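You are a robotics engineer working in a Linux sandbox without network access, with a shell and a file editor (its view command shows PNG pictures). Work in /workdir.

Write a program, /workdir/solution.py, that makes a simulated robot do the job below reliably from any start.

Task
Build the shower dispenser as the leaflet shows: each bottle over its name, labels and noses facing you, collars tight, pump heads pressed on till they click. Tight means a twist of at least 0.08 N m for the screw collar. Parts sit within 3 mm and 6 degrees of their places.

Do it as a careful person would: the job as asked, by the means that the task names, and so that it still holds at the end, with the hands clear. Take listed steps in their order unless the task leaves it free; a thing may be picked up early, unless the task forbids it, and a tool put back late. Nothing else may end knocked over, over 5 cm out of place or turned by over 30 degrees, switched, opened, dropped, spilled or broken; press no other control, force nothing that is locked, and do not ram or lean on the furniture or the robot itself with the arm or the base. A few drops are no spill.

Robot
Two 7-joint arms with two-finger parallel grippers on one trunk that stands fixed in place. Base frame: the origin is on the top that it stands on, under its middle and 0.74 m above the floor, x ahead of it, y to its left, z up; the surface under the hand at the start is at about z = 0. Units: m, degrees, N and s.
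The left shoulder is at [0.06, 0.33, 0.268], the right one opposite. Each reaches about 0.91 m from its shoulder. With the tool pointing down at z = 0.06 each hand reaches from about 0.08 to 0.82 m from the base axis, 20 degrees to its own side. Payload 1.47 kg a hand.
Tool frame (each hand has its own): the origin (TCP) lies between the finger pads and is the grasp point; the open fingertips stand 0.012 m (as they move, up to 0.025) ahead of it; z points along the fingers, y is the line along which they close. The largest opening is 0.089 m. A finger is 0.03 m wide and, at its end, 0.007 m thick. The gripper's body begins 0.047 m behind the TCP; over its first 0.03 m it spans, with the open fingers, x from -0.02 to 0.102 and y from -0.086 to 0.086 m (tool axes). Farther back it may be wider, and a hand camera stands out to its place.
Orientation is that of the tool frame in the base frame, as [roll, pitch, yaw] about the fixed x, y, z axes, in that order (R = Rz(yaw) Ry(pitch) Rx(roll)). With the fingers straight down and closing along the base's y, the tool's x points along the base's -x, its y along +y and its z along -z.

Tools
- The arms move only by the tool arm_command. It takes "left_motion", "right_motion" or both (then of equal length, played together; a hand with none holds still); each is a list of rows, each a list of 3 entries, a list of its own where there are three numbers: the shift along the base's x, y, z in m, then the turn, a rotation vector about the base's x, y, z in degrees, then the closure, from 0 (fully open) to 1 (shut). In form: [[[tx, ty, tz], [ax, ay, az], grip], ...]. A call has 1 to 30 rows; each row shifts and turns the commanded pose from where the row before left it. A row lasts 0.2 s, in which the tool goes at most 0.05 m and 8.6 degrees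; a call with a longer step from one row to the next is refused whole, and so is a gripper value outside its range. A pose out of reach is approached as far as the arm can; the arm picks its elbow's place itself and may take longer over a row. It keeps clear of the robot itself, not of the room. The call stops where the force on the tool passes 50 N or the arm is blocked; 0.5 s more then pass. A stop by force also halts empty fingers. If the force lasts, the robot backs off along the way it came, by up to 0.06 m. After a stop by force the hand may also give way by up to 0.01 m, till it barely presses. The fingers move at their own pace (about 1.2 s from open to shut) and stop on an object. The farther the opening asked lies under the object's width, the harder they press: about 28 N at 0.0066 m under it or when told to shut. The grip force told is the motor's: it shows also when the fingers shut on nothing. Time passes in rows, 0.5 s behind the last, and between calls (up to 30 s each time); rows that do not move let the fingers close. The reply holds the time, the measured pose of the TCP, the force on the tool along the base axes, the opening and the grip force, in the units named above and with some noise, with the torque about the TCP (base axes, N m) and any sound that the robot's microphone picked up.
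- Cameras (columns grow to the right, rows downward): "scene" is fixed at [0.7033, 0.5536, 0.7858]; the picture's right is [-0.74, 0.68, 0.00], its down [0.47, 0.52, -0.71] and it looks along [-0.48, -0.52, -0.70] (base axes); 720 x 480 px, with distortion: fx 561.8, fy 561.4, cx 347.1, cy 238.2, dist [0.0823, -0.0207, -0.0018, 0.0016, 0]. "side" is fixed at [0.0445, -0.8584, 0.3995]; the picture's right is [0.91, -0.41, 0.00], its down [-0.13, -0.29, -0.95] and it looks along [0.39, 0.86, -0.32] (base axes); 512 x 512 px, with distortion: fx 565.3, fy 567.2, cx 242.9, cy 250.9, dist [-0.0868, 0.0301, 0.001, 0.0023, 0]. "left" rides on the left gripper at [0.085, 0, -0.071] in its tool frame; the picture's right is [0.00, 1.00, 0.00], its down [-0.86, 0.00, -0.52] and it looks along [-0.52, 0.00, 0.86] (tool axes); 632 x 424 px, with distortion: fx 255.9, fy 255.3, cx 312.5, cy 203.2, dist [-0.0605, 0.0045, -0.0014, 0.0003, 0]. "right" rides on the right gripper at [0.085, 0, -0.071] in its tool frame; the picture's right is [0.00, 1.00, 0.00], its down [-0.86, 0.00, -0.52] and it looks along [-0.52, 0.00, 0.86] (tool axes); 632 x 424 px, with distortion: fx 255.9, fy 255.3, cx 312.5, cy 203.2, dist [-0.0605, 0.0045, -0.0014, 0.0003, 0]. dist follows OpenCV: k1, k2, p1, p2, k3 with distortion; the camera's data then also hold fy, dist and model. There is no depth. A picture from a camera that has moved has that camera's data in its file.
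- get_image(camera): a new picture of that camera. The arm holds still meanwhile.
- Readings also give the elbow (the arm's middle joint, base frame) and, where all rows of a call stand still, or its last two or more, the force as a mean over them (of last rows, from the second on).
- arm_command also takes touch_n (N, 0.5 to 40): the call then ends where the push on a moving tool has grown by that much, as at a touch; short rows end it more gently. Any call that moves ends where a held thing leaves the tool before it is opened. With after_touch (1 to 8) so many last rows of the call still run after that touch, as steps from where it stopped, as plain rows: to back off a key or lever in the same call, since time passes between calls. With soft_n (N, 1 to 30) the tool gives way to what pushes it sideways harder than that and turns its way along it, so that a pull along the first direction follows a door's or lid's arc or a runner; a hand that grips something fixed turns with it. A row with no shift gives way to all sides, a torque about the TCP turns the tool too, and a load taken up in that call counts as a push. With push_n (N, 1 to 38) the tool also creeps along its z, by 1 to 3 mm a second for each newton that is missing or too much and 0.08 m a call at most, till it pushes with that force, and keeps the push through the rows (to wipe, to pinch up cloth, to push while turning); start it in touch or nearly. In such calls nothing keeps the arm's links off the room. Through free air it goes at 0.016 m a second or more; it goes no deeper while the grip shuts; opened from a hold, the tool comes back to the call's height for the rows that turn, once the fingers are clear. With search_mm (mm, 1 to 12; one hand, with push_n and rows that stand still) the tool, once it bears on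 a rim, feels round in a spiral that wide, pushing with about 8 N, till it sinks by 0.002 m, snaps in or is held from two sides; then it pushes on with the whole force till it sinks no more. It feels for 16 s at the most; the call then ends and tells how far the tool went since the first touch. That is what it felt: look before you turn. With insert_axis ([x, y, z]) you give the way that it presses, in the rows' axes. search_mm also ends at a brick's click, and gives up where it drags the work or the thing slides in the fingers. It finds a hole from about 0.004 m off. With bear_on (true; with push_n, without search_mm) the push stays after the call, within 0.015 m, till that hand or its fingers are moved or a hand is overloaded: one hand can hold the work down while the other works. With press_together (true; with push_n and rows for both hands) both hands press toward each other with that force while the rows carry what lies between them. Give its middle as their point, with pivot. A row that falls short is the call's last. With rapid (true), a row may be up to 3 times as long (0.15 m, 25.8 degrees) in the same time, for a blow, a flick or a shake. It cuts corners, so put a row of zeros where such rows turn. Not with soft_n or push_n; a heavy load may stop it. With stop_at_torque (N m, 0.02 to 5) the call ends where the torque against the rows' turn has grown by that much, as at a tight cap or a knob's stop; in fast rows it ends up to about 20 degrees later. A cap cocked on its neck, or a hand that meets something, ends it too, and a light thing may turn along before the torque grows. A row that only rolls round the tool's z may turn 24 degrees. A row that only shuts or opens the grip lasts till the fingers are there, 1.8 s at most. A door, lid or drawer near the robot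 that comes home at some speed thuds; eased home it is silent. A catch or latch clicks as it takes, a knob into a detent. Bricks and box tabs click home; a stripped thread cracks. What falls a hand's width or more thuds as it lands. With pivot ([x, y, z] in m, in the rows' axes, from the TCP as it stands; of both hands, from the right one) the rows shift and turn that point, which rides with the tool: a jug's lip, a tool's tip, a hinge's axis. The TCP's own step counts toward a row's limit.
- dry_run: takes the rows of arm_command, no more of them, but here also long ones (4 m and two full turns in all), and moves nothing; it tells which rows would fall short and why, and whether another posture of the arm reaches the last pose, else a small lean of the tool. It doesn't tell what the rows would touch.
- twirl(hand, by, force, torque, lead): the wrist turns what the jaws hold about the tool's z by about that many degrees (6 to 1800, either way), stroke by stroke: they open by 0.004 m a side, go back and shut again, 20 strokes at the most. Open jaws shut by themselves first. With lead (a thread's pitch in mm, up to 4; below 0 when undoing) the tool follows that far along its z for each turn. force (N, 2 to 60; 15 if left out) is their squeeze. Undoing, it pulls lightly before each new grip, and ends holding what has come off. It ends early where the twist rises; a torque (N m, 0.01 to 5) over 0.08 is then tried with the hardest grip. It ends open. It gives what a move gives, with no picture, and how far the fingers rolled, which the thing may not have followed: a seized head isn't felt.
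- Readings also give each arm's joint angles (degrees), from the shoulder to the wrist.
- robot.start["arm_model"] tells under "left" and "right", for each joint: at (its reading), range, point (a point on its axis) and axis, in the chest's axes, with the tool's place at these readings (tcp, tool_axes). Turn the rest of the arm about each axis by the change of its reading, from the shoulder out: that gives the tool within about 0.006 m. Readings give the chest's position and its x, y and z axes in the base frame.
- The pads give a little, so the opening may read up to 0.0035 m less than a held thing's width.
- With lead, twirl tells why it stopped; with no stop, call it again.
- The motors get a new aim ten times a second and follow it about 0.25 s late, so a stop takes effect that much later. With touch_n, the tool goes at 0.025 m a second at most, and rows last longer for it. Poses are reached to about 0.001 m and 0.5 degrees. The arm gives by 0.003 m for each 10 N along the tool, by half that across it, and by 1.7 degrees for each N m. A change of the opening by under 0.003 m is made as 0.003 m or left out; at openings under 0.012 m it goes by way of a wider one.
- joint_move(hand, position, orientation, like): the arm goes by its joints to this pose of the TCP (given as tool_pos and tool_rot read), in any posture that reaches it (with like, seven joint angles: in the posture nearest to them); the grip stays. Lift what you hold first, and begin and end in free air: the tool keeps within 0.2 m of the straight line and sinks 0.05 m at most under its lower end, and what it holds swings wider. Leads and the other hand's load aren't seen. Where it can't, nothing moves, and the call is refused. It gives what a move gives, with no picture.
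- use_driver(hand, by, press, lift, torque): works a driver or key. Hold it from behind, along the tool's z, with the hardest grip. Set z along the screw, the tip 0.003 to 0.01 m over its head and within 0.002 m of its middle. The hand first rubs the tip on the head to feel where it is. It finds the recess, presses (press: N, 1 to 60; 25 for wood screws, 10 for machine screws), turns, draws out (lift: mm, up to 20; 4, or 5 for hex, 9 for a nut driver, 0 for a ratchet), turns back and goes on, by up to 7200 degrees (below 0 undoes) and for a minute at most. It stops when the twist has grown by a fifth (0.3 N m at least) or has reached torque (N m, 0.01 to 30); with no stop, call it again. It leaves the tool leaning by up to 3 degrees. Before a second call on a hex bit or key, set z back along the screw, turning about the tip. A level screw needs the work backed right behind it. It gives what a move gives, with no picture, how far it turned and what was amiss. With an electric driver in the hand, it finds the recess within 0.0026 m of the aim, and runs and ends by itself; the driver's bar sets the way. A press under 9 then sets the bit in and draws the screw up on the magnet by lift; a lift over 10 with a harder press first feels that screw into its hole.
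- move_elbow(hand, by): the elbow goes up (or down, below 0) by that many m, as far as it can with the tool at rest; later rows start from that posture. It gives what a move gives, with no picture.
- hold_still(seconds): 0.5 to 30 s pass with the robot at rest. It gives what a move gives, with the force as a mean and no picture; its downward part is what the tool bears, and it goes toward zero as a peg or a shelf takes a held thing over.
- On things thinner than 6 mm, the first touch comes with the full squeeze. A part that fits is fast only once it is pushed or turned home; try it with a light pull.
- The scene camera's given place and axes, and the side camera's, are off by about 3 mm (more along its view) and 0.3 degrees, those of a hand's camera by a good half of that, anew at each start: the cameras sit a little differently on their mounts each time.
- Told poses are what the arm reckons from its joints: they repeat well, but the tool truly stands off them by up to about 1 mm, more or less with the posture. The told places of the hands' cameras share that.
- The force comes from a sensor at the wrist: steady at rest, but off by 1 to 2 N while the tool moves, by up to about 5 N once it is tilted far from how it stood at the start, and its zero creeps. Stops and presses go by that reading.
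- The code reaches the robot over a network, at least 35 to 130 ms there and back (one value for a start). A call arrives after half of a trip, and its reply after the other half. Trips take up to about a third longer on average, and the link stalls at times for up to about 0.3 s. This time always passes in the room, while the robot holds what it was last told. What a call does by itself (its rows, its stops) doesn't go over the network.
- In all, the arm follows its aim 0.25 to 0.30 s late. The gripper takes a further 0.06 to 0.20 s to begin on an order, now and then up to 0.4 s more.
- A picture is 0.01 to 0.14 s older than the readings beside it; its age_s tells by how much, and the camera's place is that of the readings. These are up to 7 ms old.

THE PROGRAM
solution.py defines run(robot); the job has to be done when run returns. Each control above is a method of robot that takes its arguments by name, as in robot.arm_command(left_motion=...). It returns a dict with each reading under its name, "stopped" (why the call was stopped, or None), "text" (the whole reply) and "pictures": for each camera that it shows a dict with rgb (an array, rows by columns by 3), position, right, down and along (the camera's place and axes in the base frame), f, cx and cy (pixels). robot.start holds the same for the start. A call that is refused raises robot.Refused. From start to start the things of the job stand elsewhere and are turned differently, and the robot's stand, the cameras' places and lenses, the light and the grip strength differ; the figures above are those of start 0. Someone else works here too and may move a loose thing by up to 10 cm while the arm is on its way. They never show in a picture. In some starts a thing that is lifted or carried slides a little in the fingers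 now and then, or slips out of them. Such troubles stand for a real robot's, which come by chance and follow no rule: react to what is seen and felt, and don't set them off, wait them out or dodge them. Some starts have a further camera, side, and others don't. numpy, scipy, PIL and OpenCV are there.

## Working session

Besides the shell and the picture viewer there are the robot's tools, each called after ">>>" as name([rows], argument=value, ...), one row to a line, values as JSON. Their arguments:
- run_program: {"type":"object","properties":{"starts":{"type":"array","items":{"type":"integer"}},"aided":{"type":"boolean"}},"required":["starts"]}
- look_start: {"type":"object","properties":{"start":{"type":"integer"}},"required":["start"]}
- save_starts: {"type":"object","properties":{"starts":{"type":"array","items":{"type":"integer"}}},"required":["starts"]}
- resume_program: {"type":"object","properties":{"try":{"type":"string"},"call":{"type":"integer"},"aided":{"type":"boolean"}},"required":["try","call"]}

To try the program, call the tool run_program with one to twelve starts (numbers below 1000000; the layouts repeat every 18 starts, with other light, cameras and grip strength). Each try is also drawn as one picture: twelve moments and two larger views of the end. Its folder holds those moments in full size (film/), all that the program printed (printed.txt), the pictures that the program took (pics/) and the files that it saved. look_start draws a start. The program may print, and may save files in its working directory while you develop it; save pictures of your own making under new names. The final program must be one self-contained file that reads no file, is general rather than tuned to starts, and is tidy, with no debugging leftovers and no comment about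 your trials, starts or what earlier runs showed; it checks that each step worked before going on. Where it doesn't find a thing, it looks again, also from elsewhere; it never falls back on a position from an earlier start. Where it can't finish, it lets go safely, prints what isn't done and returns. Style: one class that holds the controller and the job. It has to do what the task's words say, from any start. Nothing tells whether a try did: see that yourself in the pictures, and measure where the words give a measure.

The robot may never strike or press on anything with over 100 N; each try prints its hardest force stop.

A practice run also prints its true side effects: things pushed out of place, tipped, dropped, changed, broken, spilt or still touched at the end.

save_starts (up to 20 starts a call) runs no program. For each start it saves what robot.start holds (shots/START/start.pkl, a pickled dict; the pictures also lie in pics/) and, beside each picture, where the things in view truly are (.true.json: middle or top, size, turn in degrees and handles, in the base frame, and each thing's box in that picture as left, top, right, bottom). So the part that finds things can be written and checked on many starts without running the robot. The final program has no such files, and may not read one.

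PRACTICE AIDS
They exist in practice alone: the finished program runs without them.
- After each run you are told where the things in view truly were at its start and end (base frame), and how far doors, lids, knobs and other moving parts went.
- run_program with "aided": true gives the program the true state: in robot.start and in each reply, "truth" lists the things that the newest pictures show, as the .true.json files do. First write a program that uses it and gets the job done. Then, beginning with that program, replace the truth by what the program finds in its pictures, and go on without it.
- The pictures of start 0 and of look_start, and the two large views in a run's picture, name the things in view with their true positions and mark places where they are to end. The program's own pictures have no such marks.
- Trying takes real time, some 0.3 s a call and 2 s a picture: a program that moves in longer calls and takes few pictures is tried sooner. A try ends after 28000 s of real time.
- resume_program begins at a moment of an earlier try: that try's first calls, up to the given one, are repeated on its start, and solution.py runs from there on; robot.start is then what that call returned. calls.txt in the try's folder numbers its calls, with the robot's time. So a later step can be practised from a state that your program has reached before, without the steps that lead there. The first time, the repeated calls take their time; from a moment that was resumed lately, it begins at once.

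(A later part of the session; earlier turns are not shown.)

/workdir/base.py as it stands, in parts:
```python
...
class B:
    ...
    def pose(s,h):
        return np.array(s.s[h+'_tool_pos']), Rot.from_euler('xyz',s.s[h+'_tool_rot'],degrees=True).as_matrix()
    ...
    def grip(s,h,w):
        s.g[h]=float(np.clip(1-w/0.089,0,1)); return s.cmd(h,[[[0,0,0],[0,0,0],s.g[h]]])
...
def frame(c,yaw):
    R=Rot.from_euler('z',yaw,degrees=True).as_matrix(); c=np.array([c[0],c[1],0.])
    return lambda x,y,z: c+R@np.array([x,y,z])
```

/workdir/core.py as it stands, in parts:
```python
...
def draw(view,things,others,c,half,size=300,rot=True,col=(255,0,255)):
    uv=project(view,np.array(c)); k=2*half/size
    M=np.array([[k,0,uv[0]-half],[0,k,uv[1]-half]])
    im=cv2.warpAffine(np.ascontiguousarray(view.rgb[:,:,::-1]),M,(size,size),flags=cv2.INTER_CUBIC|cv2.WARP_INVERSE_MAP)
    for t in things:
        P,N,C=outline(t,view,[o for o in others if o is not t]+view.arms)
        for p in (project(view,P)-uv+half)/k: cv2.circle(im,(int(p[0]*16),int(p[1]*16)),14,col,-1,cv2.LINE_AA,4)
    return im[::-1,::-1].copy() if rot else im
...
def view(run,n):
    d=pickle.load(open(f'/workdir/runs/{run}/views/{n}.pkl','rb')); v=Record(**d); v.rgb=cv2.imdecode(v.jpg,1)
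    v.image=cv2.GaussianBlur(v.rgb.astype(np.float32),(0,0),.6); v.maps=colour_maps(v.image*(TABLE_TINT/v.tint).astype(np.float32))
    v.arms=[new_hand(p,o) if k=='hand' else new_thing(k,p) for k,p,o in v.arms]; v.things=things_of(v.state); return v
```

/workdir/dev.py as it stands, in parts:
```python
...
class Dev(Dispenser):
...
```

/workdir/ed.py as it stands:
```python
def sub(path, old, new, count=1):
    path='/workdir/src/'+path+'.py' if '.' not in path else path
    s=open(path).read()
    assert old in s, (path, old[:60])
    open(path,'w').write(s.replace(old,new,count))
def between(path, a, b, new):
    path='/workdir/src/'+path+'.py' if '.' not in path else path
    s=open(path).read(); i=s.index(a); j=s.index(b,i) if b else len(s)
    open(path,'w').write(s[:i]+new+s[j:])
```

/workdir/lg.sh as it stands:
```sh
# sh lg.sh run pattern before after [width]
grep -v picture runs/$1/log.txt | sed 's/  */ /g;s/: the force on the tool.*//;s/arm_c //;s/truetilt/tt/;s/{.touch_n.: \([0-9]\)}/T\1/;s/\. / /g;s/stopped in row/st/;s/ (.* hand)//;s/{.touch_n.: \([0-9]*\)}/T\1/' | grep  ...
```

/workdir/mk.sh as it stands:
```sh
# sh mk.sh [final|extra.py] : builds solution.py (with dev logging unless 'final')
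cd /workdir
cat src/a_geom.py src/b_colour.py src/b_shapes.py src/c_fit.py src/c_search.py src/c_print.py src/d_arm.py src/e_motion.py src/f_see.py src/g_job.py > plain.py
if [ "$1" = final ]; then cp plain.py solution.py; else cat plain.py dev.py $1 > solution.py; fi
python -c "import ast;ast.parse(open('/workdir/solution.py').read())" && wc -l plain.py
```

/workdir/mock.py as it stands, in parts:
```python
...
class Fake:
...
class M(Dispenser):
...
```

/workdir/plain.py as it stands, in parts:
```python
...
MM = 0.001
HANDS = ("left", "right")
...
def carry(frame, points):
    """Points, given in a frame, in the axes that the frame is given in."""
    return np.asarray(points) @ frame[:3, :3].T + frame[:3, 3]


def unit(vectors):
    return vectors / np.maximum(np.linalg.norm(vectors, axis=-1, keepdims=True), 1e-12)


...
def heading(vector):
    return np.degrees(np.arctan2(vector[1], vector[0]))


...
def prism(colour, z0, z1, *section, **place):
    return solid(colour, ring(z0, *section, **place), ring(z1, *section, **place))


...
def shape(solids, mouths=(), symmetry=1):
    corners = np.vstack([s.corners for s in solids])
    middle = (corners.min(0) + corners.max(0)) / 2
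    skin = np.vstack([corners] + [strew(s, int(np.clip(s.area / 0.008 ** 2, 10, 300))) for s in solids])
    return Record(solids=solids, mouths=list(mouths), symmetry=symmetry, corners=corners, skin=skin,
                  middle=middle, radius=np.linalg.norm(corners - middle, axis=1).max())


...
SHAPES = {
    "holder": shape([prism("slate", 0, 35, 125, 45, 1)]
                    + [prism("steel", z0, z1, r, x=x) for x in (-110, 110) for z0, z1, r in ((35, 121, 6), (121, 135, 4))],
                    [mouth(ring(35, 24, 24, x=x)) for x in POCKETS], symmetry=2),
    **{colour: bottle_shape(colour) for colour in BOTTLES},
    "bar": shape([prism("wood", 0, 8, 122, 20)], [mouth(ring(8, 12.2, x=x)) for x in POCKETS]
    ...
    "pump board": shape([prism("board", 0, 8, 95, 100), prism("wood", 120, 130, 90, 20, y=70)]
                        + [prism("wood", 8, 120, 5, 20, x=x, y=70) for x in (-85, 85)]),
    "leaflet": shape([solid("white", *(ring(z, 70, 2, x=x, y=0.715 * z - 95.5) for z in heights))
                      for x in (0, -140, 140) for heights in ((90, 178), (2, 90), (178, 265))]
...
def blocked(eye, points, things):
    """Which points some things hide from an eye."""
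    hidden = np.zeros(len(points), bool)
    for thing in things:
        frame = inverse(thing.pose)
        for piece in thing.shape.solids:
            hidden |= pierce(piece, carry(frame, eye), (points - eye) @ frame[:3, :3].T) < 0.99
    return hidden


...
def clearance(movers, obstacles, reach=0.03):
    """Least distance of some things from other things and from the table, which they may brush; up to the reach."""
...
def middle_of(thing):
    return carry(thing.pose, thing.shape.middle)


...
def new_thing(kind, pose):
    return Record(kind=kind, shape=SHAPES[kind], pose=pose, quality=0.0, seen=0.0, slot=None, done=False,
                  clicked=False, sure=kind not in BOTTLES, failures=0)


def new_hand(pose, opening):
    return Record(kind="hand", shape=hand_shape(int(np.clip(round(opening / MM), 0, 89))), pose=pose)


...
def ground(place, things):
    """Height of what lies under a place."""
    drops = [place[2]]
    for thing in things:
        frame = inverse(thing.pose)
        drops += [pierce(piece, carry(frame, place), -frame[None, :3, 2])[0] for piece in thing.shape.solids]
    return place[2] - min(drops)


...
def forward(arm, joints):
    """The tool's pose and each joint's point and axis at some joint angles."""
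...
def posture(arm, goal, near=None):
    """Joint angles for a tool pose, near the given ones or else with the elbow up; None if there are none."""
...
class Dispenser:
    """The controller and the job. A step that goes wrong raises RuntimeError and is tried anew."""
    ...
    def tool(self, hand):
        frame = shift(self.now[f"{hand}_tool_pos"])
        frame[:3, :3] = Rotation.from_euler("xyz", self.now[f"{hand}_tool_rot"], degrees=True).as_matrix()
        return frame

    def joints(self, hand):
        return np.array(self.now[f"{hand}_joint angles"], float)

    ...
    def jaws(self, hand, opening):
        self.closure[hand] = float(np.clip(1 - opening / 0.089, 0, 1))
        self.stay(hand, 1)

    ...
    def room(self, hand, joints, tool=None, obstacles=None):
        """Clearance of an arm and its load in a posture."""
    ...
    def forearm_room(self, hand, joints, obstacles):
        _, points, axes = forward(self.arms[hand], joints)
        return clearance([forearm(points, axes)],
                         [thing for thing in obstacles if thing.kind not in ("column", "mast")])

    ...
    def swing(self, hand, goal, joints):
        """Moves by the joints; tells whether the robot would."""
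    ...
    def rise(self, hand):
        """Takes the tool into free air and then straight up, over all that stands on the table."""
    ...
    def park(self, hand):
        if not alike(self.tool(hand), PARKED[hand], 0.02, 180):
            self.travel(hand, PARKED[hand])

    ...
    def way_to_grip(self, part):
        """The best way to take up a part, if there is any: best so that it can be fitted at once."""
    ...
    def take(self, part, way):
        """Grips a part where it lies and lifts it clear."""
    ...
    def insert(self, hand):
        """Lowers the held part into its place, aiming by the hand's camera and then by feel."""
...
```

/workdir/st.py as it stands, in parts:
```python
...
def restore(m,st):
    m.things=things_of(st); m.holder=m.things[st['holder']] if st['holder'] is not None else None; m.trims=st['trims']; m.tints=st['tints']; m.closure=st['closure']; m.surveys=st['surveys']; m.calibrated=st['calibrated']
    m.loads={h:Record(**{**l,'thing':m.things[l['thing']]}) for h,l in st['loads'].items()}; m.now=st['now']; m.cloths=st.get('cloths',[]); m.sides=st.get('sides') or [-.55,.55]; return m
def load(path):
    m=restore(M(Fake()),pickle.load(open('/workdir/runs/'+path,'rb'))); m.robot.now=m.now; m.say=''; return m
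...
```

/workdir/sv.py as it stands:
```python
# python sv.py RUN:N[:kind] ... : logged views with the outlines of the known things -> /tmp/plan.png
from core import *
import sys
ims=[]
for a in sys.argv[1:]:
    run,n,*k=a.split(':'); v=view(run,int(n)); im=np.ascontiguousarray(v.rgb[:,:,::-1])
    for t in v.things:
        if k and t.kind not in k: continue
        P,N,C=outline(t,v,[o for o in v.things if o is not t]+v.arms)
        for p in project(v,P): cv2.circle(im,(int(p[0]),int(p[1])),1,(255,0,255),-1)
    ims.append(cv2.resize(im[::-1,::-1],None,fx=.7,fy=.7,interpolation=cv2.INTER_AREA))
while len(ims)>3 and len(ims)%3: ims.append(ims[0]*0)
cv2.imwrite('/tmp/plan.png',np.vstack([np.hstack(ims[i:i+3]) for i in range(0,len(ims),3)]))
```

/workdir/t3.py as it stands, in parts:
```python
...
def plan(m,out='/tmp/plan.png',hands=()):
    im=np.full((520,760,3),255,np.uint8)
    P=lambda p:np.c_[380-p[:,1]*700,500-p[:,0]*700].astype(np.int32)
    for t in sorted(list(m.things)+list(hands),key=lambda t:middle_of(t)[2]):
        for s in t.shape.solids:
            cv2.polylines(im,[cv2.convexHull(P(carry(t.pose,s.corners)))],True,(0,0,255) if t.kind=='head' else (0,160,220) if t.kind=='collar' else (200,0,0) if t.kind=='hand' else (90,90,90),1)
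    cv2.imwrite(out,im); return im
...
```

```bash
cd /workdir && sh lg.sh 020_start105 'left arm was stopped' 16 3 190 1; echo; grep -v picture runs/020_start118/log.txt | awk '$1>=642 && $1<=652' | sed 's/  */ /g' | cut -c1-170
```

```text
 370 946 > do_step
 370 946 > study pump [321.2 -86.1 7.1] y75.6 t85.1 q0.48
 371 948  r p [295.7 47.3 263 ] F [ 0 -0.1 0.5] o 23.5 
 372 950  r p [295.2 47.2 329.5] F [0.5 0.2 0.2] o 23.5 
 373 952  r p [295.3 47.3 329.5] F [ 0.4 -0.2 0.3] o 88.5 
 374 954  joint r p [289.2 -91.5 186.6] F [ 0.2 -0.5 0.9] o 88.5 
 376 957  joint r p [395.5 -50.3 218.6] F [-0.1 0.1 0.6] o 88.8 
 377 959  r p [394.3 -49.3 138.7] F [0.1 0 0.5] o 88.8 
 379 963  joint r p [ 370.9 -173.7 226.5] F [ 0.3 -0.2 0.5] o 88.5 
 380 964  r p [ 372 -173.1 187 ] F [ 0.3 -0.5 0.1] o 88.8 
 381 964 < study cpu3 pump [321.1 -87.3 6.8] y83.6 t86.2 q0.56 ERR [-0.9 -0.3 -1.2] dy0.0 tt 86 
 381 964 < way_to_grip cpu2 way(left fin=False open=0.032 cost=23.5 dir=[ 4.8 -8.4 -2.6])
 381 964 > take pump [321.1 -87.3 6.8] y83.6 t86.2 q0.56 way(left fin=False open=0.032 cost=23.5 dir=[ 4.8 -8.4 -2.6])
 382 970  joint r p [ 189.4 -560 360.3] F [ 0.2 -0.3 0.6] o 88.8 
 383 972  l p [190.5 559.6 360.1] F [ 0 -0.4 0.1] o 30.8 
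 384 975  joint l p [496.5 33.3 239.2] F [-1.1 -0.9 2.3] o 31.1 stopped
 384 975 !! take the left arm was stopped: stopped
 384 975 > survey
 385 977  l p [497.7 35.9 329.4] F [-0.2 0.2 0.3] o 30.8 stops so far: 1, the hardest at 72 N
 386 979  l p [497.7 35.8 329.7] F [-0.2 0.1 0.4] o 88.5 stops so far: 1, the hardest at 72 N

 642 1493 . joint r p [ 267.3 -452.1 111.1] F [0.4 0.1 0. ] o 47.5 
 643 1493 < measure d [-0.2 -0.1 -0. ] [ 0. -0. 0.5] q0.53 head [ 251.6 -451.3 18.7] y-93.0 t0.0 q0.58 ERR [ 0.6 -0.3 -0.3] dy0.0 truetilt 0
 644 1494 . arm_c r p [ 266.6 -452.4 102.4] F [1. 0.3 0.2] o 47.5 
 645 1500 . arm_c r {'touch_n': 5} p [ 266.6 -452.1 42.1] F [ 0.4 0.2 -0.2] o 47.5 
 646 1501 . arm_c r {'touch_n': 5} p [ 266.6 -452.2 40.3] F [ 0.4 0.4 -0.5] o 47.5 
 647 1503 . arm_c r p [ 266.8 -452.1 40.4] F [0.8 1.5 0.1] o 23.8 
 648 1504 . arm_c r p [ 266.3 -452. 51.9] F [ 0.2 0.2 -0.6] o 23.8 
 648 1504 > insert right
 649 1506 . arm_c r p [ 266.9 -451.5 172.7] F [ 0.5 0.3 -0.4] o 23.8 
 650 1508 . joint r p [ 349.6 -156.9 243.4] F [ 0.4 0.3 -0.1] o 23.8 
 651 1508 < check_load q0.49 d [ 0.5 -0.2 4.3] [ 0.1 -0.1 17.7] head [ 335.6 -152.5 217.4] y-107.5 t0.0 q0.58 ERR [-3.4 1.5 -4.6] dy0.5 truetilt 0
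 651 1508 < measure d [ 0.5 -0.7 -0. ] [0. 0. 0.] q0.35 pump [ 350.2 -158.3 106.4] y-119.7 t0.0 q0.50 ERR [ 0.2 -0.3 -0.6] dy0.0 truetilt 0
 652 1510 . arm_c r p [ 349.4 -158.3 243.2] F [ 0.2 0.2 -0.4] o 23.8 
```

```bash
cd /workdir && cat > /tmp/a.py <<'E'
import sys; sys.path.insert(0,'/workdir')
from st import *
v0=view('020_start118',643); v1=view('020_start118',651)
m=restore(M(Fake()),v1.state); h='right'; j1=m.joints(h); print('end',j1, posture(m.arms[h],m.tool(h)))
m0=restore(M(Fake()),v0.state); t=m0.tool(h); t[:3,3]=(.2669,-.4515,.1727); j0=posture(m.arms[h],t,m0.joints(h)); print('start',m0.joints(h),j0)
pb=[t for t in m.things if t.kind=='pump board'][0]; print('board',middle_of(pb)*1e3,heading(pb.pose[:3,0]))
for v in (v0,v1): print([ (o['centre'],o['yaw']) for o in v.truth if o['name']=='pump board'])
for s in np.linspace(0,1,21):
    j=j0+s*(j1-j0); f=forward(m.arms[h],j)[0]; L=new_thing('head',f@m.loads[h].offset)
    print('%.2f'%s,f[:3,3]*1e3,'room %.0f'%(1e3*m.room(h,j)),'head low %.0f'%(1e3*carry(L.pose,L.shape.skin)[:,2].min()), 'board %.0f'%(1e3*clearance([L],[pb])))
E
python /tmp/a.py
```

```text
end [ 30.3 -26.5   0.6 139.6   0.1  67.   50.5] [ 31.  -26.5   0.  139.6  -0.2  66.9  50.9]
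start [-29.4 -38.8  -1.2 170.8  -1.2  47.8  -6.2] [-29.  -46.5  -1.2 163.9  -1.2  62.4  -5.9]
board [ 320.2 -379.2   65. ] -89.888398056559
[([0.319, -0.38, 0.065], -90.0)]
[([0.315, -0.386, 0.065], -88.0)]
0.00 [ 266.9 -451.5  172.4] room 30 head low 140 board 30
0.05 [ 277.  -442.5  176.7] room 30 head low 144 board 30
0.10 [ 286.8 -432.7  181. ] room 30 head low 148 board 30
0.15 [ 296.2 -422.2  185.1] room 30 head low 152 board 30
0.20 [ 305.1 -411.   189.2] room 30 head low 156 board 30
0.25 [ 313.6 -399.   193.2] room 30 head low 160 board 30
0.30 [ 321.5 -386.4  197.1] room 30 head low 164 board 30
0.35 [ 328.8 -373.1  201. ] room 30 head low 168 board 30
0.40 [ 335.5 -359.2  204.8] room 30 head low 172 board 30
0.45 [ 341.5 -344.7  208.5] room 30 head low 176 board 30
0.50 [ 346.7 -329.6  212.1] room 30 head low 179 board 30
0.55 [ 351.2 -314.   215.6] room 30 head low 183 board 30
0.60 [ 354.8 -297.8  219.1] room 30 head low 186 board 30
0.65 [ 357.5 -281.3  222.5] room 30 head low 190 board 30
0.70 [ 359.4 -264.3  225.7] room 30 head low 193 board 30
0.75 [ 360.2 -246.9  228.9] room 30 head low 196 board 30
0.80 [ 360.1 -229.3  232.1] room 30 head low 199 board 30
0.85 [ 359.  -211.4  235.1] room 30 head low 202 board 30
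0.90 [ 356.8 -193.4  238.1] room 30 head low 205 board 30
0.95 [ 353.6 -175.2  240.9] room 26 head low 208 board 30
1.00 [ 349.2 -156.9  243.7] room 29 head low 211 board 30
```

```bash
cd /workdir && cat >> /tmp/a.py <<'E'
print(t)
for z in (.04,.052,.07,.09,.11,.13,.15,.17):
    t[2,3]=z; H=new_hand(t,.024); j=posture(m.arms[h],t,m0.joints(h)); print(z,'hand %.0f'%(1e3*clearance([H],[pb])),'fore %.0f'%(1e3*m.forearm_room(h,j,[pb])),j)
E
python /tmp/a.py | tail -12; grep -v picture runs/020_start118/log.txt | awk '$1>=632 && $1<=642' | sed 's/  */ /g' | cut -c1-170; python sv.py 020_start118:643 020_start118:651; python - <<'E'
import sys; sys.path.insert(0,'/workdir')
from core import *
import glob
for n in sorted(int(f.split('/')[-1][:-4]) for f in glob.glob('/workdir/runs/020_start118/views/*')):
    if 625<n<660:
        d=pickle.load(open(f'/workdir/runs/020_start118/views/{n}.pkl','rb')); print(n,[(o['centre'],o['yaw']) for o in d['truth'] if o['name']=='pump board'])
E
```

```text
[[ 0.9 -0.4  0.   0.3]
 [-0.4 -0.9 -0.  -0.5]
 [ 0.   0.  -1.   0.2]
 [ 0.   0.   0.   1. ]]
0.04 hand 5 fore 30 [-29.5 -21.1  -1.2 175.1  -1.4  25.8  -5.9]
0.052 hand 5 fore 30 [-29.4 -24.8  -1.2 174.8  -1.4  29.8  -6. ]
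0.07 hand 7 fore 30 [-29.4 -29.9  -1.2 174.   -1.3  35.7  -6. ]
0.09 hand 20 fore 30 [-29.4 -34.7  -1.2 172.6  -1.3  41.9  -6. ]
0.11 hand 30 fore 30 [-29.3 -38.7  -1.2 171.   -1.3  47.5  -6. ]
0.13 hand 30 fore 30 [-29.2 -41.9  -1.2 169.   -1.2  52.7  -6. ]
0.15 hand 30 fore 30 [-29.1 -44.4  -1.2 166.7  -1.2  57.5  -6. ]
0.17 hand 30 fore 30 [-29.1 -46.3  -1.2 164.3  -1.2  61.8  -5.9]
 632 1477 . joint r p [ 266.5 -438.1 143.9] F [ 0.5 0.2 -0.4] o 88.9 
 633 1478 . arm_c r p [ 266.2 -437.1 103.2] F [ 0.4 0.8 -0.2] o 88.9 
 635 1480 . arm_c r p [ 266.3 -437.5 144.1] F [0.5 0.5 0.2] o 88.9 
 636 1482 . joint r p [ 278.1 -457.9 103.8] F [ 0.5 0.3 -0.2] o 88.9 
 638 1484 . arm_c r p [ 278.2 -457.7 143.2] F [ 0.5 0.4 -0.1] o 88.9 
 639 1487 . joint r p [ 255.2 -457.9 103.5] F [-0.1 0.4 0.1] o 88.9 
 640 1487 < study cpu2 head [ 251.8 -451.1 18.7] y-93.5 t0.0 q0.58 ERR [ 0.8 -0.1 -0.3] dy-0.5 truetilt 0 
 640 1487 < way_to_grip cpu0 way(right fin=True open=0.048 cost=0.5 dir=[ -0. -0. -10.])
 640 1487 > take head [ 251.8 -451.1 18.7] y-93.5 t0.0 q0.58 way(right fin=True open=0.048 cost=0.5 dir=[ -0. -0. -10.])
 641 1490 . arm_c r p [ 255.3 -457.9 103.8] F [0. 0.3 0.1] o 47.5 
 642 1493 . joint r p [ 267.3 -452.1 111.1] F [0.4 0.1 0. ] o 47.5 
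629 [([0.319, -0.38, 0.065], -90.0)]
634 [([0.319, -0.38, 0.065], -90.0)]
637 [([0.319, -0.38, 0.065], -90.0)]
640 [([0.319, -0.38, 0.065], -90.0)]
643 [([0.319, -0.38, 0.065], -90.0)]
651 [([0.315, -0.386, 0.065], -88.0)]
654 [([0.315, -0.386, 0.065], -88.0)]
```

View /tmp/plan.png

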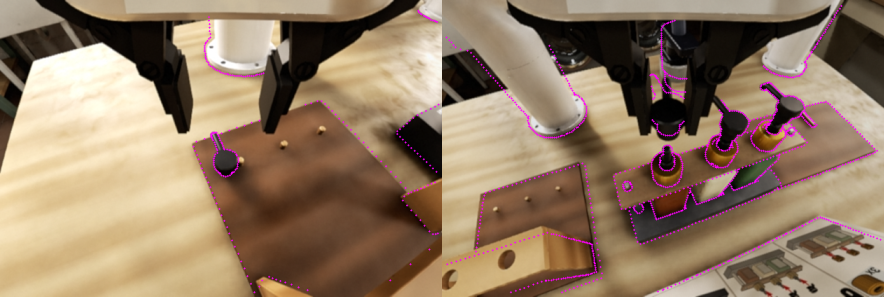

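```bash
cd /workdir && cat > /tmp/a.py <<'E'
import sys; sys.path.insert(0,'/workdir')
from st import *
V=[view('020_start118',n) for n in (634,637,640,643)]
pb=[t for t in V[0].things if t.kind=='pump board'][0]
SHAPES['peg']=shape([prism('wood',8,18,3,x=x,y=-52) for x in (-55,0,55)])
peg=new_thing('peg',pb.pose)
ims=[np.hstack([draw(v,[peg],[],carry(pb.pose,(x*MM,-.052,.012)),22,190) for v in V]) for x in (0,55)]
cv2.imwrite('/tmp/plan.png',np.vstack(ims))
m0=restore(M(Fake()),V[-1].state); t=m0.tool('right'); t[:3,3]=(.2666,-.4522,.0403)
for o in (.047,.04,.03,.024): print(o,clearance([new_hand(t,o)],[peg]))
E
python /tmp/a.py
```

```text
0.047 0.003246887615218609
0.04 -0.00025311238478139056
0.03 -0.0024211286435869388
0.024 -0.0026590968809559468
```

View /tmp/plan.png

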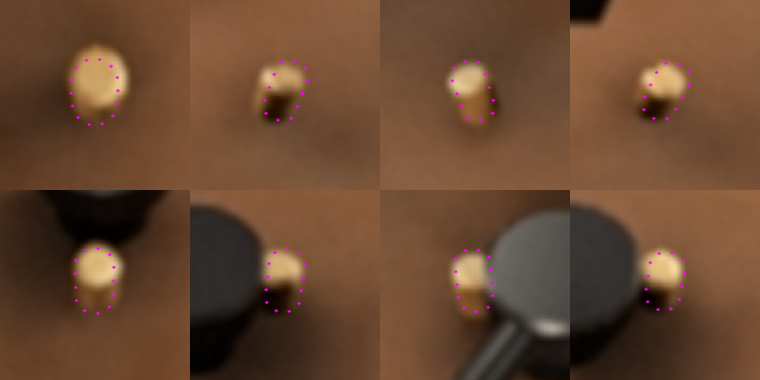

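```bash
cd /workdir && python - <<'E'
from ed import *
sub('b_shapes','''                        + [prism("wood", 8, 120, 5, 20, x=x, y=70) for x in (-85, 85)]),''','''                        + [prism("wood", 8, 120, 5, 20, x=x, y=70) for x in (-85, 85)]
                        + [prism("peg", 8, 18, 3, x=x, y=-52) for x in (-55, 0, 55)]),''')
sub('c_search','''for piece in thing.shape.solids]
    return place[2]''','''for piece in thing.shape.solids
                  if piece.colour != "peg"]
    return place[2]''')
E
cat > /tmp/a.py <<'E'
import sys; sys.path.insert(0,'/workdir')
from st import *
m=load('020_start105/state_fail384.pkl'); h='left'; j1=m.joints(h); print('stopped at',j1, m.tool(h)[:3,2]*10,m.tool(h)[:3,0]*10)
m0=load('020_start105/state_take.pkl'); j0=m0.joints(h); print(j0)
for s in np.linspace(0,1.3,14):
    j=j0+s*(j1-j0); f=forward(m.arms[h],j)[0]
    print('%.2f'%s,f[:3,3]*1e3,'room %.0f'%(1e3*m.room(h,j)),j)
E
python /tmp/a.py; grep -n '^38[2-5]' runs/020_start105/calls.txt | cut -c1-400; cat mock.py | cut -c1-200
```

```text
stopped at [  31.4   21.3    1.5   85.7    3.    85.3 -106.9] [-2.1  0.6 -9.8] [-7.4 -6.6  1.2]
[-58.5 -41.1  -1.3 130.1  -0.7  91.    0.7]
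0.00 [190.6 559.8 359.9] room 30 [-58.5 -41.1  -1.3 130.1  -0.7  91.    0.7]
0.10 [243.4 554.7 362.7] room 30 [-49.5 -34.9  -1.  125.7  -0.3  90.4 -10.1]
0.20 [298.4 538.8 362.4] room 30 [-40.5 -28.6  -0.7 121.2   0.   89.9 -20.8]
0.30 [353.2 510.9 358.7] room 30 [-31.5 -22.4  -0.5 116.8   0.4  89.3 -31.6]
0.40 [405.  470.7 351.7] room 30 [-22.5 -16.1  -0.2 112.3   0.8  88.7 -42.3]
0.50 [450.7 418.2 341.3] room 30 [-13.5  -9.9   0.1 107.9   1.2  88.2 -53.1]
0.60 [487.5 354.6 327.4] room 30 [ -4.6  -3.7   0.4 103.5   1.5  87.6 -63.9]
0.70 [512.5 281.5 310.1] room 30 [  4.4   2.6   0.7  99.    1.9  87.  -74.6]
0.80 [523.3 201.6 289.5] room 30 [ 13.4   8.8   0.9  94.6   2.3  86.4 -85.4]
0.90 [518.3 117.7 265.8] room 30 [ 22.4  15.1   1.2  90.1   2.6  85.9 -96.1]
1.00 [496.2  33.5 239. ] room 30 [  31.4   21.3    1.5   85.7    3.    85.3 -106.9]
1.10 [457.1 -47.3 209.4] room 30 [  40.4   27.5    1.8   81.3    3.4   84.7 -117.7]
1.20 [ 401.4 -120.7  177.3] room 24 [  49.4   33.8    2.1   76.8    3.7   84.2 -128.4]
1.30 [ 331.  -183.3  142.8] room -5 [  58.4   40.     2.3   72.4    4.1   83.6 -139.2]
382:382 970.3 s joint_move
383:383 972.1 s arm_command
384:384 975.3 s joint_move
385:385 977.3 s arm_command
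import sys,time
from core import *
class Fake:
    class Refused(Exception): pass
    def __init__(s):
        s.start=pickle.load(open('/workdir/shots/0/start.pkl','rb')); s.now=dict(s.start); s.arms={h:arm_model(s.start,h) for h in HANDS}; s.t=0
    def put(s,h,T,j):
        s.now=dict(s.now); s.now[h+'_tool_pos']=T[:3,3].copy(); s.now[h+'_tool_rot']=Rotation.from_matrix(T[:3,:3]).as_euler('xyz',degrees=True); s.now[h+'_joint angles']=j; s.now['stopped']=None; s.n
    def tool(s,h):
        T=shift(s.now[h+'_tool_pos']); T[:3,:3]=Rotation.from_euler('xyz',s.now[h+'_tool_rot'],degrees=True).as_matrix(); return T
    def arm_command(s,**k):
        h='left' if 'left_motion' in k else 'right'; T=s.tool(h); j=np.array(s.now[h+'_joint angles'],float)
        for o,sp,g in k[h+'_motion']:
            T=moved(T,o,sp); j2=posture(s.arms[h],T,j); s.t+=.2
            if j2 is None: s.bad=getattr(s,'bad',0)+1
            else: j=j2
        s.put(h,T,j); s.now[h+'_opening']=max(.089*(1-g),s.width); s.t+=.7; return s.now
    def joint_move(s,hand,position,orientation,like):
        T=shift(position); T[:3,:3]=Rotation.from_euler('xyz',orientation,degrees=True).as_matrix(); s.t+=1+abs(np.array(like)-s.now[hand+'_joint angles']).max()/55; s.put(hand,T,np.array(like)); retu
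    def twirl(s,**k): s.now['stopped']='twist'; s.t+=60; return s.now
    width=0
class M(Dispenser):
    def picture(s,h): s.robot.t+=2; return Record(hand=h,camera=s.tool(h)@shift(CAMERA_PLACE),arms=[])
    def measure(s,t,*a,**k):
        if t.kind=='collar' and t.slot is not None: t.pose[2,3]=COLLAR_TIGHT
        return True
    def check_load(s,*a,**k): pass
    def survey(s):
        if s.surveys: raise SystemError('resurvey')
        for h in HANDS: s.rise(h)
        for k in (0,1):
          for hand, side in zip(HANDS, (1, -1)): assert len(s.look_from(hand, [shift(x, side * y, .36) @ down(side * yaw) for x, y, yaw in SURVEYS[k]]))==5
        s.sides=[-.55,.55]; s.park('right'); s.things+=s.T; s.holder=[t for t in s.T if t.kind=='holder'][0]; s.surveys=1
        for h in HANDS: s.circle(s.holder,[h])
    def study(s,p): s.circle(p); s.say+=" ?"*(p.kind in ("collar","head") and not any(t.done for t in s.things)); p.sure=p.kind not in BOTTLES or p.pose[2,2]>.9
    def close_on(s,h,p,w): s.robot.width=w.grip.width; Dispenser.close_on(s,h,p,w); s.robot.width=0; s.robot.width=min(w.grip.width,.013)
    def let_go(s,h):
        Dispenser.let_go(s,h)
    def slide_holder(s,path):
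        s.robot.width=.083; h,f,c=s.holder_grip(path); s.say+=f' H{h[0]}{c}/{len(path)}'; Dispenser.slide_holder(s,path); s.robot.width=0
    def way_to_grip(s,p):
        t0=time.time(); w=Dispenser.way_to_grip(s,p); s.say+=(f" {p.kind[:2]}{w.hand[0].upper()}{w.cost:.0f}"+('' if w.final else '*') if w else f' {p.kind[:2]}NONE')+(f'[{time.time()-t0:.0f}s]' if ti
    def set_down(s,h):
        p=s.loads[h].thing; r=s.loads[h].grip.rest; Dispenser.set_down(s,h); p.pose[2,3]=0 if r is None else r[2,3]; s.say+='s' if r is None else 'P'
if __name__=='__main__':
  for n in map(int,sys.argv[1:]):
    m=M(Fake()); m.T=fitted(n)[0]; m.say=''; t0=time.time()
    try: m.run()
    except SystemError: pass
    print(n,m.say,f'bad {getattr(m.robot,"bad",0)} sim {m.robot.t:.0f} cpu {time.time()-t0:.0f}',flush=True)
```

```bash
cd /workdir && cat > /tmp/a.py <<'E'
import sys; sys.path.insert(0,'/workdir')
from st import *
m=load('020_start105/state_take.pkl'); p=[t for t in m.things if t.kind=='pump' and t.slot is None][0]
w=m.way_to_grip(p); print(w.hand,w.cost,w.grip.frame[:3,2]*10)
def sw(h,goal,j):
    j0=m.joints(h); print('swing',h,j0,j,goal[:3,3]*1e3,goal[:3,2]*10)
    a,b=m.tool(h)[:3,3],goal[:3,3]
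    if h=='left':
      for s in np.linspace(0,1,11):
        q=j0+s*(j-j0); f=forward(m.arms[h],q)[0][:3,3]
        print('%.2f'%s,f*1e3,'room %.0f'%(1e3*m.room(h,q)),q,'off %.0f'%(1e3*np.linalg.norm(np.cross(f-a,unit(b-a)))))
    return Dispenser.swing(m,h,goal,j)
m.swing=sw; m.take(p,w)
l=[t for t in m.things if t.kind=='leaflet'][0]; print(middle_of(l)*1e3)
for n in (381,388): print([(o['centre'],o['yaw'],o['size']) for o in view('020_start105',n).truth if 'leaflet' in o['name']])
E
python /tmp/a.py; grep -n 'left arm was stopped' runs/020_start105/printed.txt | cut -c1-600
```

```text
left 23.48318749551871 [ 4.8 -8.4 -2.6]
swing right [ 23.7 -22.2   0.5 146.4   5.8  54.  110.7] [-60.5 -41.    0.  130.1  -0.   90.9  -0.5] [ 190. -560.  360.] [ -0.   0. -10.]
swing left [-58.4 -41.1  -1.3 130.1  -0.8  91.    0.7] [  51.8   35.8   -0.    73.    -0.    87.7 -131.4] [ 410.4 -114.5  179.7] [-1.8  2.2 -9.6]
0.00 [190.5 559.6 360.1] room 30 [-58.4 -41.1  -1.3 130.1  -0.8  91.    0.7] off 0
0.10 [253.1 553.3 364.4] room 30 [-47.4 -33.4  -1.2 124.4  -0.7  90.7 -12.5] off 58
0.20 [318.7 531.4 363.9] room 30 [-36.4 -25.7  -1.  118.7  -0.6  90.4 -25.7] off 115
0.30 [383.2 492.2 358.3] room 30 [-25.4 -18.1  -0.9 113.   -0.5  90.  -38.9] off 165
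0.40 [441.3 435.2 347.6] room 30 [-14.4 -10.4  -0.8 107.2  -0.5  89.7 -52.1] off 203
0.50 [487.9 361.5 331.7] room 30 [ -3.3  -2.7  -0.7 101.5  -0.4  89.4 -65.4] off 225
0.60 [518.  273.7 310.7] room 30 [  7.7   5.   -0.5  95.8  -0.3  89.1 -78.6] off 227
0.70 [527.4 176.3 284.7] room 30 [ 18.7  12.7  -0.4  90.1  -0.3  88.7 -91.8] off 206
0.80 [513.   74.7 253.9] room 30 [  29.7   20.4   -0.3   84.4   -0.2   88.4 -105. ] off 160
0.90 [473.8 -24.4 218.8] room 30 [  40.7   28.1   -0.1   78.7   -0.1   88.1 -118.2] off 91
1.00 [ 410.4 -114.5  179.7] room 30 [  51.8   35.8   -0.    73.    -0.    87.7 -131.4] off 0
3:Trouble: the left arm was stopped: stopped (left hand): the force on the tool passed its limit at 72 N (the readings are from after the stop); the commanded pose is now the measured one.Traceback (most recent call last):
  File "/tmp/a.py", line 13, in <module>
    m.swing=sw; m.take(p,w)
                ~~~~~~^^^^^
  File "<string>", line 1463, in take
  File "<string>", line 296, in in_sight
  File "<string>", line 250, in project
AttributeError: 'types.SimpleNamespace' object has no attribute 'inward'
```

```bash
cd /workdir && cat > /tmp/a.py <<'E'
import sys; sys.path.insert(0,'/workdir')
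from st import *
m=load('020_start105/state_take.pkl')
l=[t for t in m.things if t.kind=='leaflet'][0]; print(middle_of(l)*1e3,heading(l.pose[:3,0]),l.quality,l.seen)
for n in (381,388): print([(o['centre'],o['yaw'],o['size']) for o in view('020_start105',n).truth if 'leaflet' in o['name']])
E
python /tmp/a.py; grep 'leaflet' runs/020_start105/log.txt | cut -c1-170; grep -n 'find_things cpu' runs/020_start105/log.txt | cut -c1-30
```

```text
[510.2  28.3 132.6] -91.34053425886812 0.3939667051278915 0.3939667051278915
[([0.511, 0.027, 0.133], -91.0, [0.42, 0.193, 0.265])]
[([0.48, -0.128, 0.133], -96.0, [0.42, 0.193, 0.265])]
  24    40   < adopt cpu0 leaflet [515.3  27.2 132.5] y-91.7 t0.0 q0.39 
 408  1011   < adopt cpu0 leaflet [ 478.6 -122.1  132.5] y-96.1 t0.0 q0.36 
44:  24    40  < find_things c
107:  74   210  < find_things 
424: 309   789  < find_things 
563: 408  1011  < find_things 
601: 438  1097  < find_things 
639: 468  1154  < find_things 
677: 498  1209  < find_things 
715: 528  1263  < find_things 
753: 558  1318  < find_things 
791: 588  1373  < find_things 
```

```bash
cd /workdir && ls runs/020_start105 runs/020_start105/film | head -50; python - <<'E'
import cv2,numpy as np
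a=cv2.imread('/workdir/start0/pics/000_scene.png'); b=cv2.imread('/workdir/start0/pics/000_side.png')
cv2.imwrite('/tmp/plan.png',np.hstack([a,b[:480]]))
E
```

```text
runs/020_start105:
calls.txt
film
film.png
log.txt
pics
printed.txt
solution.py
state_calibrate.pkl
state_do_step.pkl
state_fail284.pkl
state_fail384.pkl
state_fail414.pkl
state_fail444.pkl
state_fail474.pkl
state_fail49.pkl
state_fail504.pkl
state_fail534.pkl
state_fail564.pkl
state_fail594.pkl
state_find_things.pkl
state_insert.pkl
state_make_room.pkl
state_set_down.pkl
state_slide_holder.pkl
state_study.pkl
state_survey.pkl
state_take.pkl
views

runs/020_start105/film:
00_0s.png
01_25s.png
02_89s.png
03_166s.png
04_208s.png
05_304s.png
06_439s.png
07_549s.png
08_677s.png
09_865s.png
10_1164s.png
11_1395s.png
```

View /tmp/plan.png

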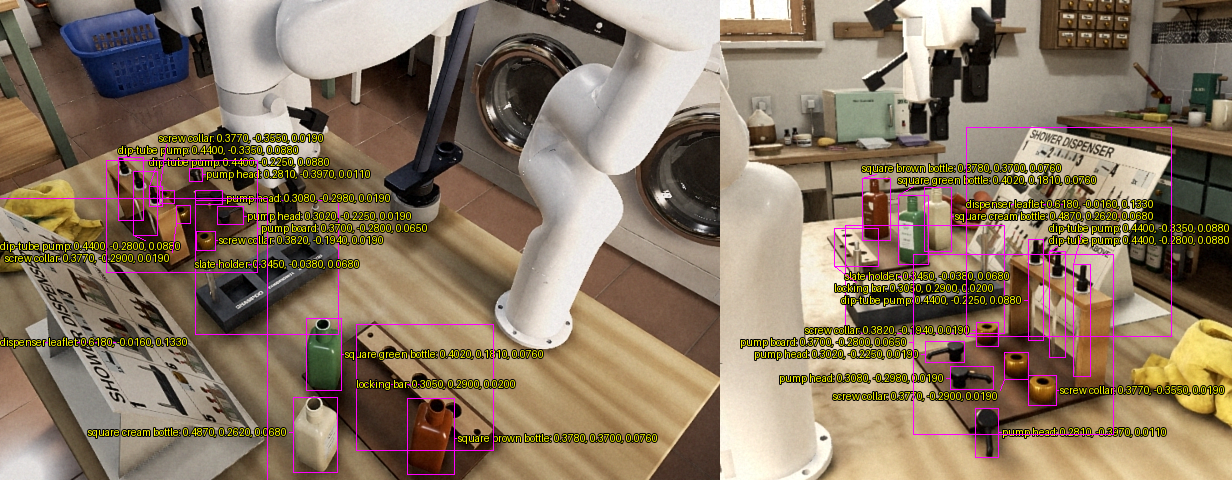

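```bash
cd /workdir && cat > x5.py <<'E'
N=int(os.getcwd().rstrip('/').split('start')[-1].split('/')[0])
def _run(s):
    for h in HANDS: s.rise(h)
    s.park('right'); s.park('left'); s.jaws('left',0.032)
    j0=s.joints('left'); j1=np.array([51.8,35.8,0,73,0,87.7,-131.4]); k={105:1,87:3,69:2}[N]
    for i in range(k):
        j=j0+(j1-j0)*(i+1)/k; t=s.now['time']
        try: r=s.swing('left',forward(s.arms['left'],j)[0],j)
        except RuntimeError as e: r=str(e)[-120:-60]
        print(r,round(s.now['time']-t,2),s.joints('left'))
Dev.run=_run
E
sh mk.sh x5.py
```

```text
1943 plain.py
```

>>> run_program(starts=[105,87,69], aided=true)

```text
start 105: the program ran to its end; ended at 14 s after 5 calls; force stops 0; side effects: none; picture: runs/021_start105/film.png
truly, at the start (base frame, m): slate holder middle [0.242, 0.046, 0.068], turned -89.0 degrees; square green bottle middle [0.379, 0.314, 0.068], turned 17.0 degrees; square cream bottle middle [0.385, 0.402, 0.068], turned 48.0 degrees; square brown bottle middle [0.326, 0.218, 0.076], turned 90.0 degrees; locking bar middle [0.215, 0.34, 0.02], turned -90.0 degrees; dip-tube pump middle [0.34, -0.175, 0.088], turned -90.0 degrees; dip-tube pump middle [0.34, -0.23, 0.088], turned -90.0 degrees; dip-tube pump middle [0.34, -0.285, 0.088], turned -90.0 degrees; screw collar middle [0.294, -0.142, 0.019], turned 157.0 degrees; pump head middle [0.201, -0.139, 0.019], turned -145.0 degrees; screw collar middle [0.376, -0.329, 0.016], turned 94.0 degrees; pump head middle [0.363, -0.125, 0.011], turned -98.0 degrees; screw collar middle [0.208, -0.253, 0.019], turned -102.0 degrees; pump head middle [0.228, -0.308, 0.019], turned -171.0 degrees; pump board middle [0.27, -0.23, 0.065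], turned -90.0 degrees; yellow t-shirt middle [0.506, -0.392, 0.031], its own corners (two of the hem, then the upper outer ends) [[0.474, -0.403, 0.009], [0.5, -0.41, 0.001], [0.564, -0.478, 0.001], [0.479, -0.292, 0.002]], the middle of its top edge [0.549, -0.375, 0.002], 22% lying open
truly, at the end (base frame, m): slate holder middle [0.242, 0.046, 0.068], turned -89.0 degrees; square green bottle middle [0.379, 0.314, 0.068], turned 17.0 degrees; square cream bottle middle [0.385, 0.402, 0.068], turned 48.0 degrees; square brown bottle middle [0.326, 0.218, 0.076], turned 90.0 degrees; locking bar middle [0.215, 0.34, 0.02], turned -90.0 degrees; dip-tube pump middle [0.34, -0.175, 0.088], turned -90.0 degrees; dip-tube pump middle [0.34, -0.23, 0.088], turned -90.0 degrees; dip-tube pump middle [0.34, -0.285, 0.088], turned -90.0 degrees; screw collar middle [0.294, -0.142, 0.019], turned 157.0 degrees; pump head middle [0.201, -0.139, 0.019], turned -145.0 degrees; screw collar middle [0.376, -0.329, 0.016], turned 94.0 degrees; pump head middle [0.363, -0.125, 0.011], turned -98.0 degrees; screw collar middle [0.208, -0.253, 0.019], turned -102.0 degrees; pump head middle [0.228, -0.308, 0.019], turned -171.0 degrees; dispenser leaflet middle [0.511, 0.027, 0.133], turned -91.0 degrees; pump board middle [0.27, -0.23, 0.065], turned -90.0 degrees
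True 3.6 [  49.7   36.     3.2   72.8   -1.6   87.9 -130.5]

start 87: the program ran to its end; ended at 16 s after 6 calls; force stops 0; side effects: none; picture: runs/021_start87/film.png
truly, at the start (base frame, m): slate holder middle [0.242, 0.046, 0.068], turned -89.0 degrees; square green bottle middle [0.379, 0.314, 0.068], turned 17.0 degrees; square cream bottle middle [0.385, 0.402, 0.068], turned 48.0 degrees; square brown bottle middle [0.326, 0.218, 0.076], turned 90.0 degrees; locking bar middle [0.215, 0.34, 0.02], turned -90.0 degrees; dip-tube pump middle [0.34, -0.175, 0.088], turned -90.0 degrees; dip-tube pump middle [0.34, -0.23, 0.088], turned -90.0 degrees; dip-tube pump middle [0.34, -0.285, 0.088], turned -90.0 degrees; screw collar middle [0.294, -0.142, 0.019], turned 157.0 degrees; pump head middle [0.201, -0.139, 0.019], turned -145.0 degrees; screw collar middle [0.376, -0.329, 0.016], turned 94.0 degrees; pump head middle [0.363, -0.125, 0.011], turned -98.0 degrees; screw collar middle [0.208, -0.253, 0.019], turned -102.0 degrees; pump head middle [0.228, -0.308, 0.019], turned -171.0 degrees; dispenser leaflet middle [0.511, 0.027, 0.133], turned -91.0 degrees; pump board middle [0.27, -0.23, 0.065], turned -90.0 degrees
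truly, at the end (base frame, m): slate holder middle [0.242, 0.046, 0.068], turned -89.0 degrees; square green bottle middle [0.379, 0.314, 0.068], turned 17.0 degrees; square cream bottle middle [0.385, 0.402, 0.068], turned 48.0 degrees; square brown bottle middle [0.326, 0.218, 0.076], turned 90.0 degrees; locking bar middle [0.215, 0.34, 0.02], turned -90.0 degrees; dip-tube pump middle [0.34, -0.175, 0.088], turned -90.0 degrees; dip-tube pump middle [0.34, -0.23, 0.088], turned -90.0 degrees; dip-tube pump middle [0.34, -0.285, 0.088], turned -90.0 degrees; screw collar middle [0.294, -0.142, 0.019], turned 157.0 degrees; pump head middle [0.201, -0.139, 0.019], turned -145.0 degrees; screw collar middle [0.376, -0.329, 0.016], turned 94.0 degrees; pump head middle [0.363, -0.125, 0.011], turned -98.0 degrees; screw collar middle [0.208, -0.253, 0.019], turned -102.0 degrees; pump head middle [0.228, -0.308, 0.019], turned -171.0 degrees; dispenser leaflet middle [0.511, 0.027, 0.133], turned -91.0 degrees; pump board middle [0.27, -0.23, 0.065], turned -90.0 degrees
True 2.5 [-20.8 -15.5  -1.9 110.8  -0.6  90.1 -43.2]
True 2.5 [ 14.6  10.   -0.1  92.2  -0.2  88.7 -87.5]
True 1.7 [  50.3   36.     2.2   72.8   -1.    88.  -130.7]

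start 69: the program ran to its end; ended at 14 s after 5 calls; force stops 0; side effects: none; picture: runs/021_start69/film.png
truly, at the start (base frame, m): slate holder middle [0.242, 0.046, 0.068], turned -89.0 degrees; square green bottle middle [0.379, 0.314, 0.068], turned 17.0 degrees; square cream bottle middle [0.385, 0.402, 0.068], turned 48.0 degrees; square brown bottle middle [0.326, 0.218, 0.076], turned 90.0 degrees; locking bar middle [0.215, 0.34, 0.02], turned -90.0 degrees; dip-tube pump middle [0.34, -0.175, 0.088], turned -90.0 degrees; dip-tube pump middle [0.34, -0.23, 0.088], turned -90.0 degrees; dip-tube pump middle [0.34, -0.285, 0.088], turned -90.0 degrees; screw collar middle [0.294, -0.142, 0.019], turned 157.0 degrees; pump head middle [0.201, -0.139, 0.019], turned -145.0 degrees; screw collar middle [0.376, -0.329, 0.016], turned 94.0 degrees; pump head middle [0.363, -0.125, 0.011], turned -98.0 degrees; screw collar middle [0.208, -0.253, 0.019], turned -102.0 degrees; pump head middle [0.228, -0.308, 0.019], turned -171.0 degrees; pump board middle [0.27, -0.23, 0.065], turned -90.0 degrees; dispenser leaflet middle [0.511, 0.027, 0.133], turned -91.0 degrees
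truly, at the end (base frame, m): slate holder middle [0.242, 0.046, 0.068], turned -89.0 degrees; square green bottle middle [0.379, 0.314, 0.068], turned 17.0 degrees; square cream bottle middle [0.385, 0.402, 0.068], turned 48.0 degrees; square brown bottle middle [0.326, 0.218, 0.076], turned 90.0 degrees; locking bar middle [0.215, 0.34, 0.02], turned -90.0 degrees; dip-tube pump middle [0.34, -0.175, 0.088], turned -90.0 degrees; dip-tube pump middle [0.34, -0.23, 0.088], turned -90.0 degrees; dip-tube pump middle [0.34, -0.285, 0.088], turned -90.0 degrees; screw collar middle [0.294, -0.142, 0.019], turned 157.0 degrees; pump head middle [0.201, -0.139, 0.019], turned -145.0 degrees; screw collar middle [0.376, -0.329, 0.016], turned 94.0 degrees; pump head middle [0.363, -0.125, 0.011], turned -98.0 degrees; screw collar middle [0.208, -0.253, 0.019], turned -102.0 degrees; pump head middle [0.228, -0.308, 0.019], turned -171.0 degrees; dispenser leaflet middle [0.511, 0.027, 0.133], turned -91.0 degrees; pump board middle [0.27, -0.23, 0.065], turned -90.0 degrees
True 2.9 [ -6.7  -3.1   2.4 102.1  -0.2  88.9 -65.6]
True 2.0 [  50.    35.9    2.9   72.8   -1.7   88.  -130.5]
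```

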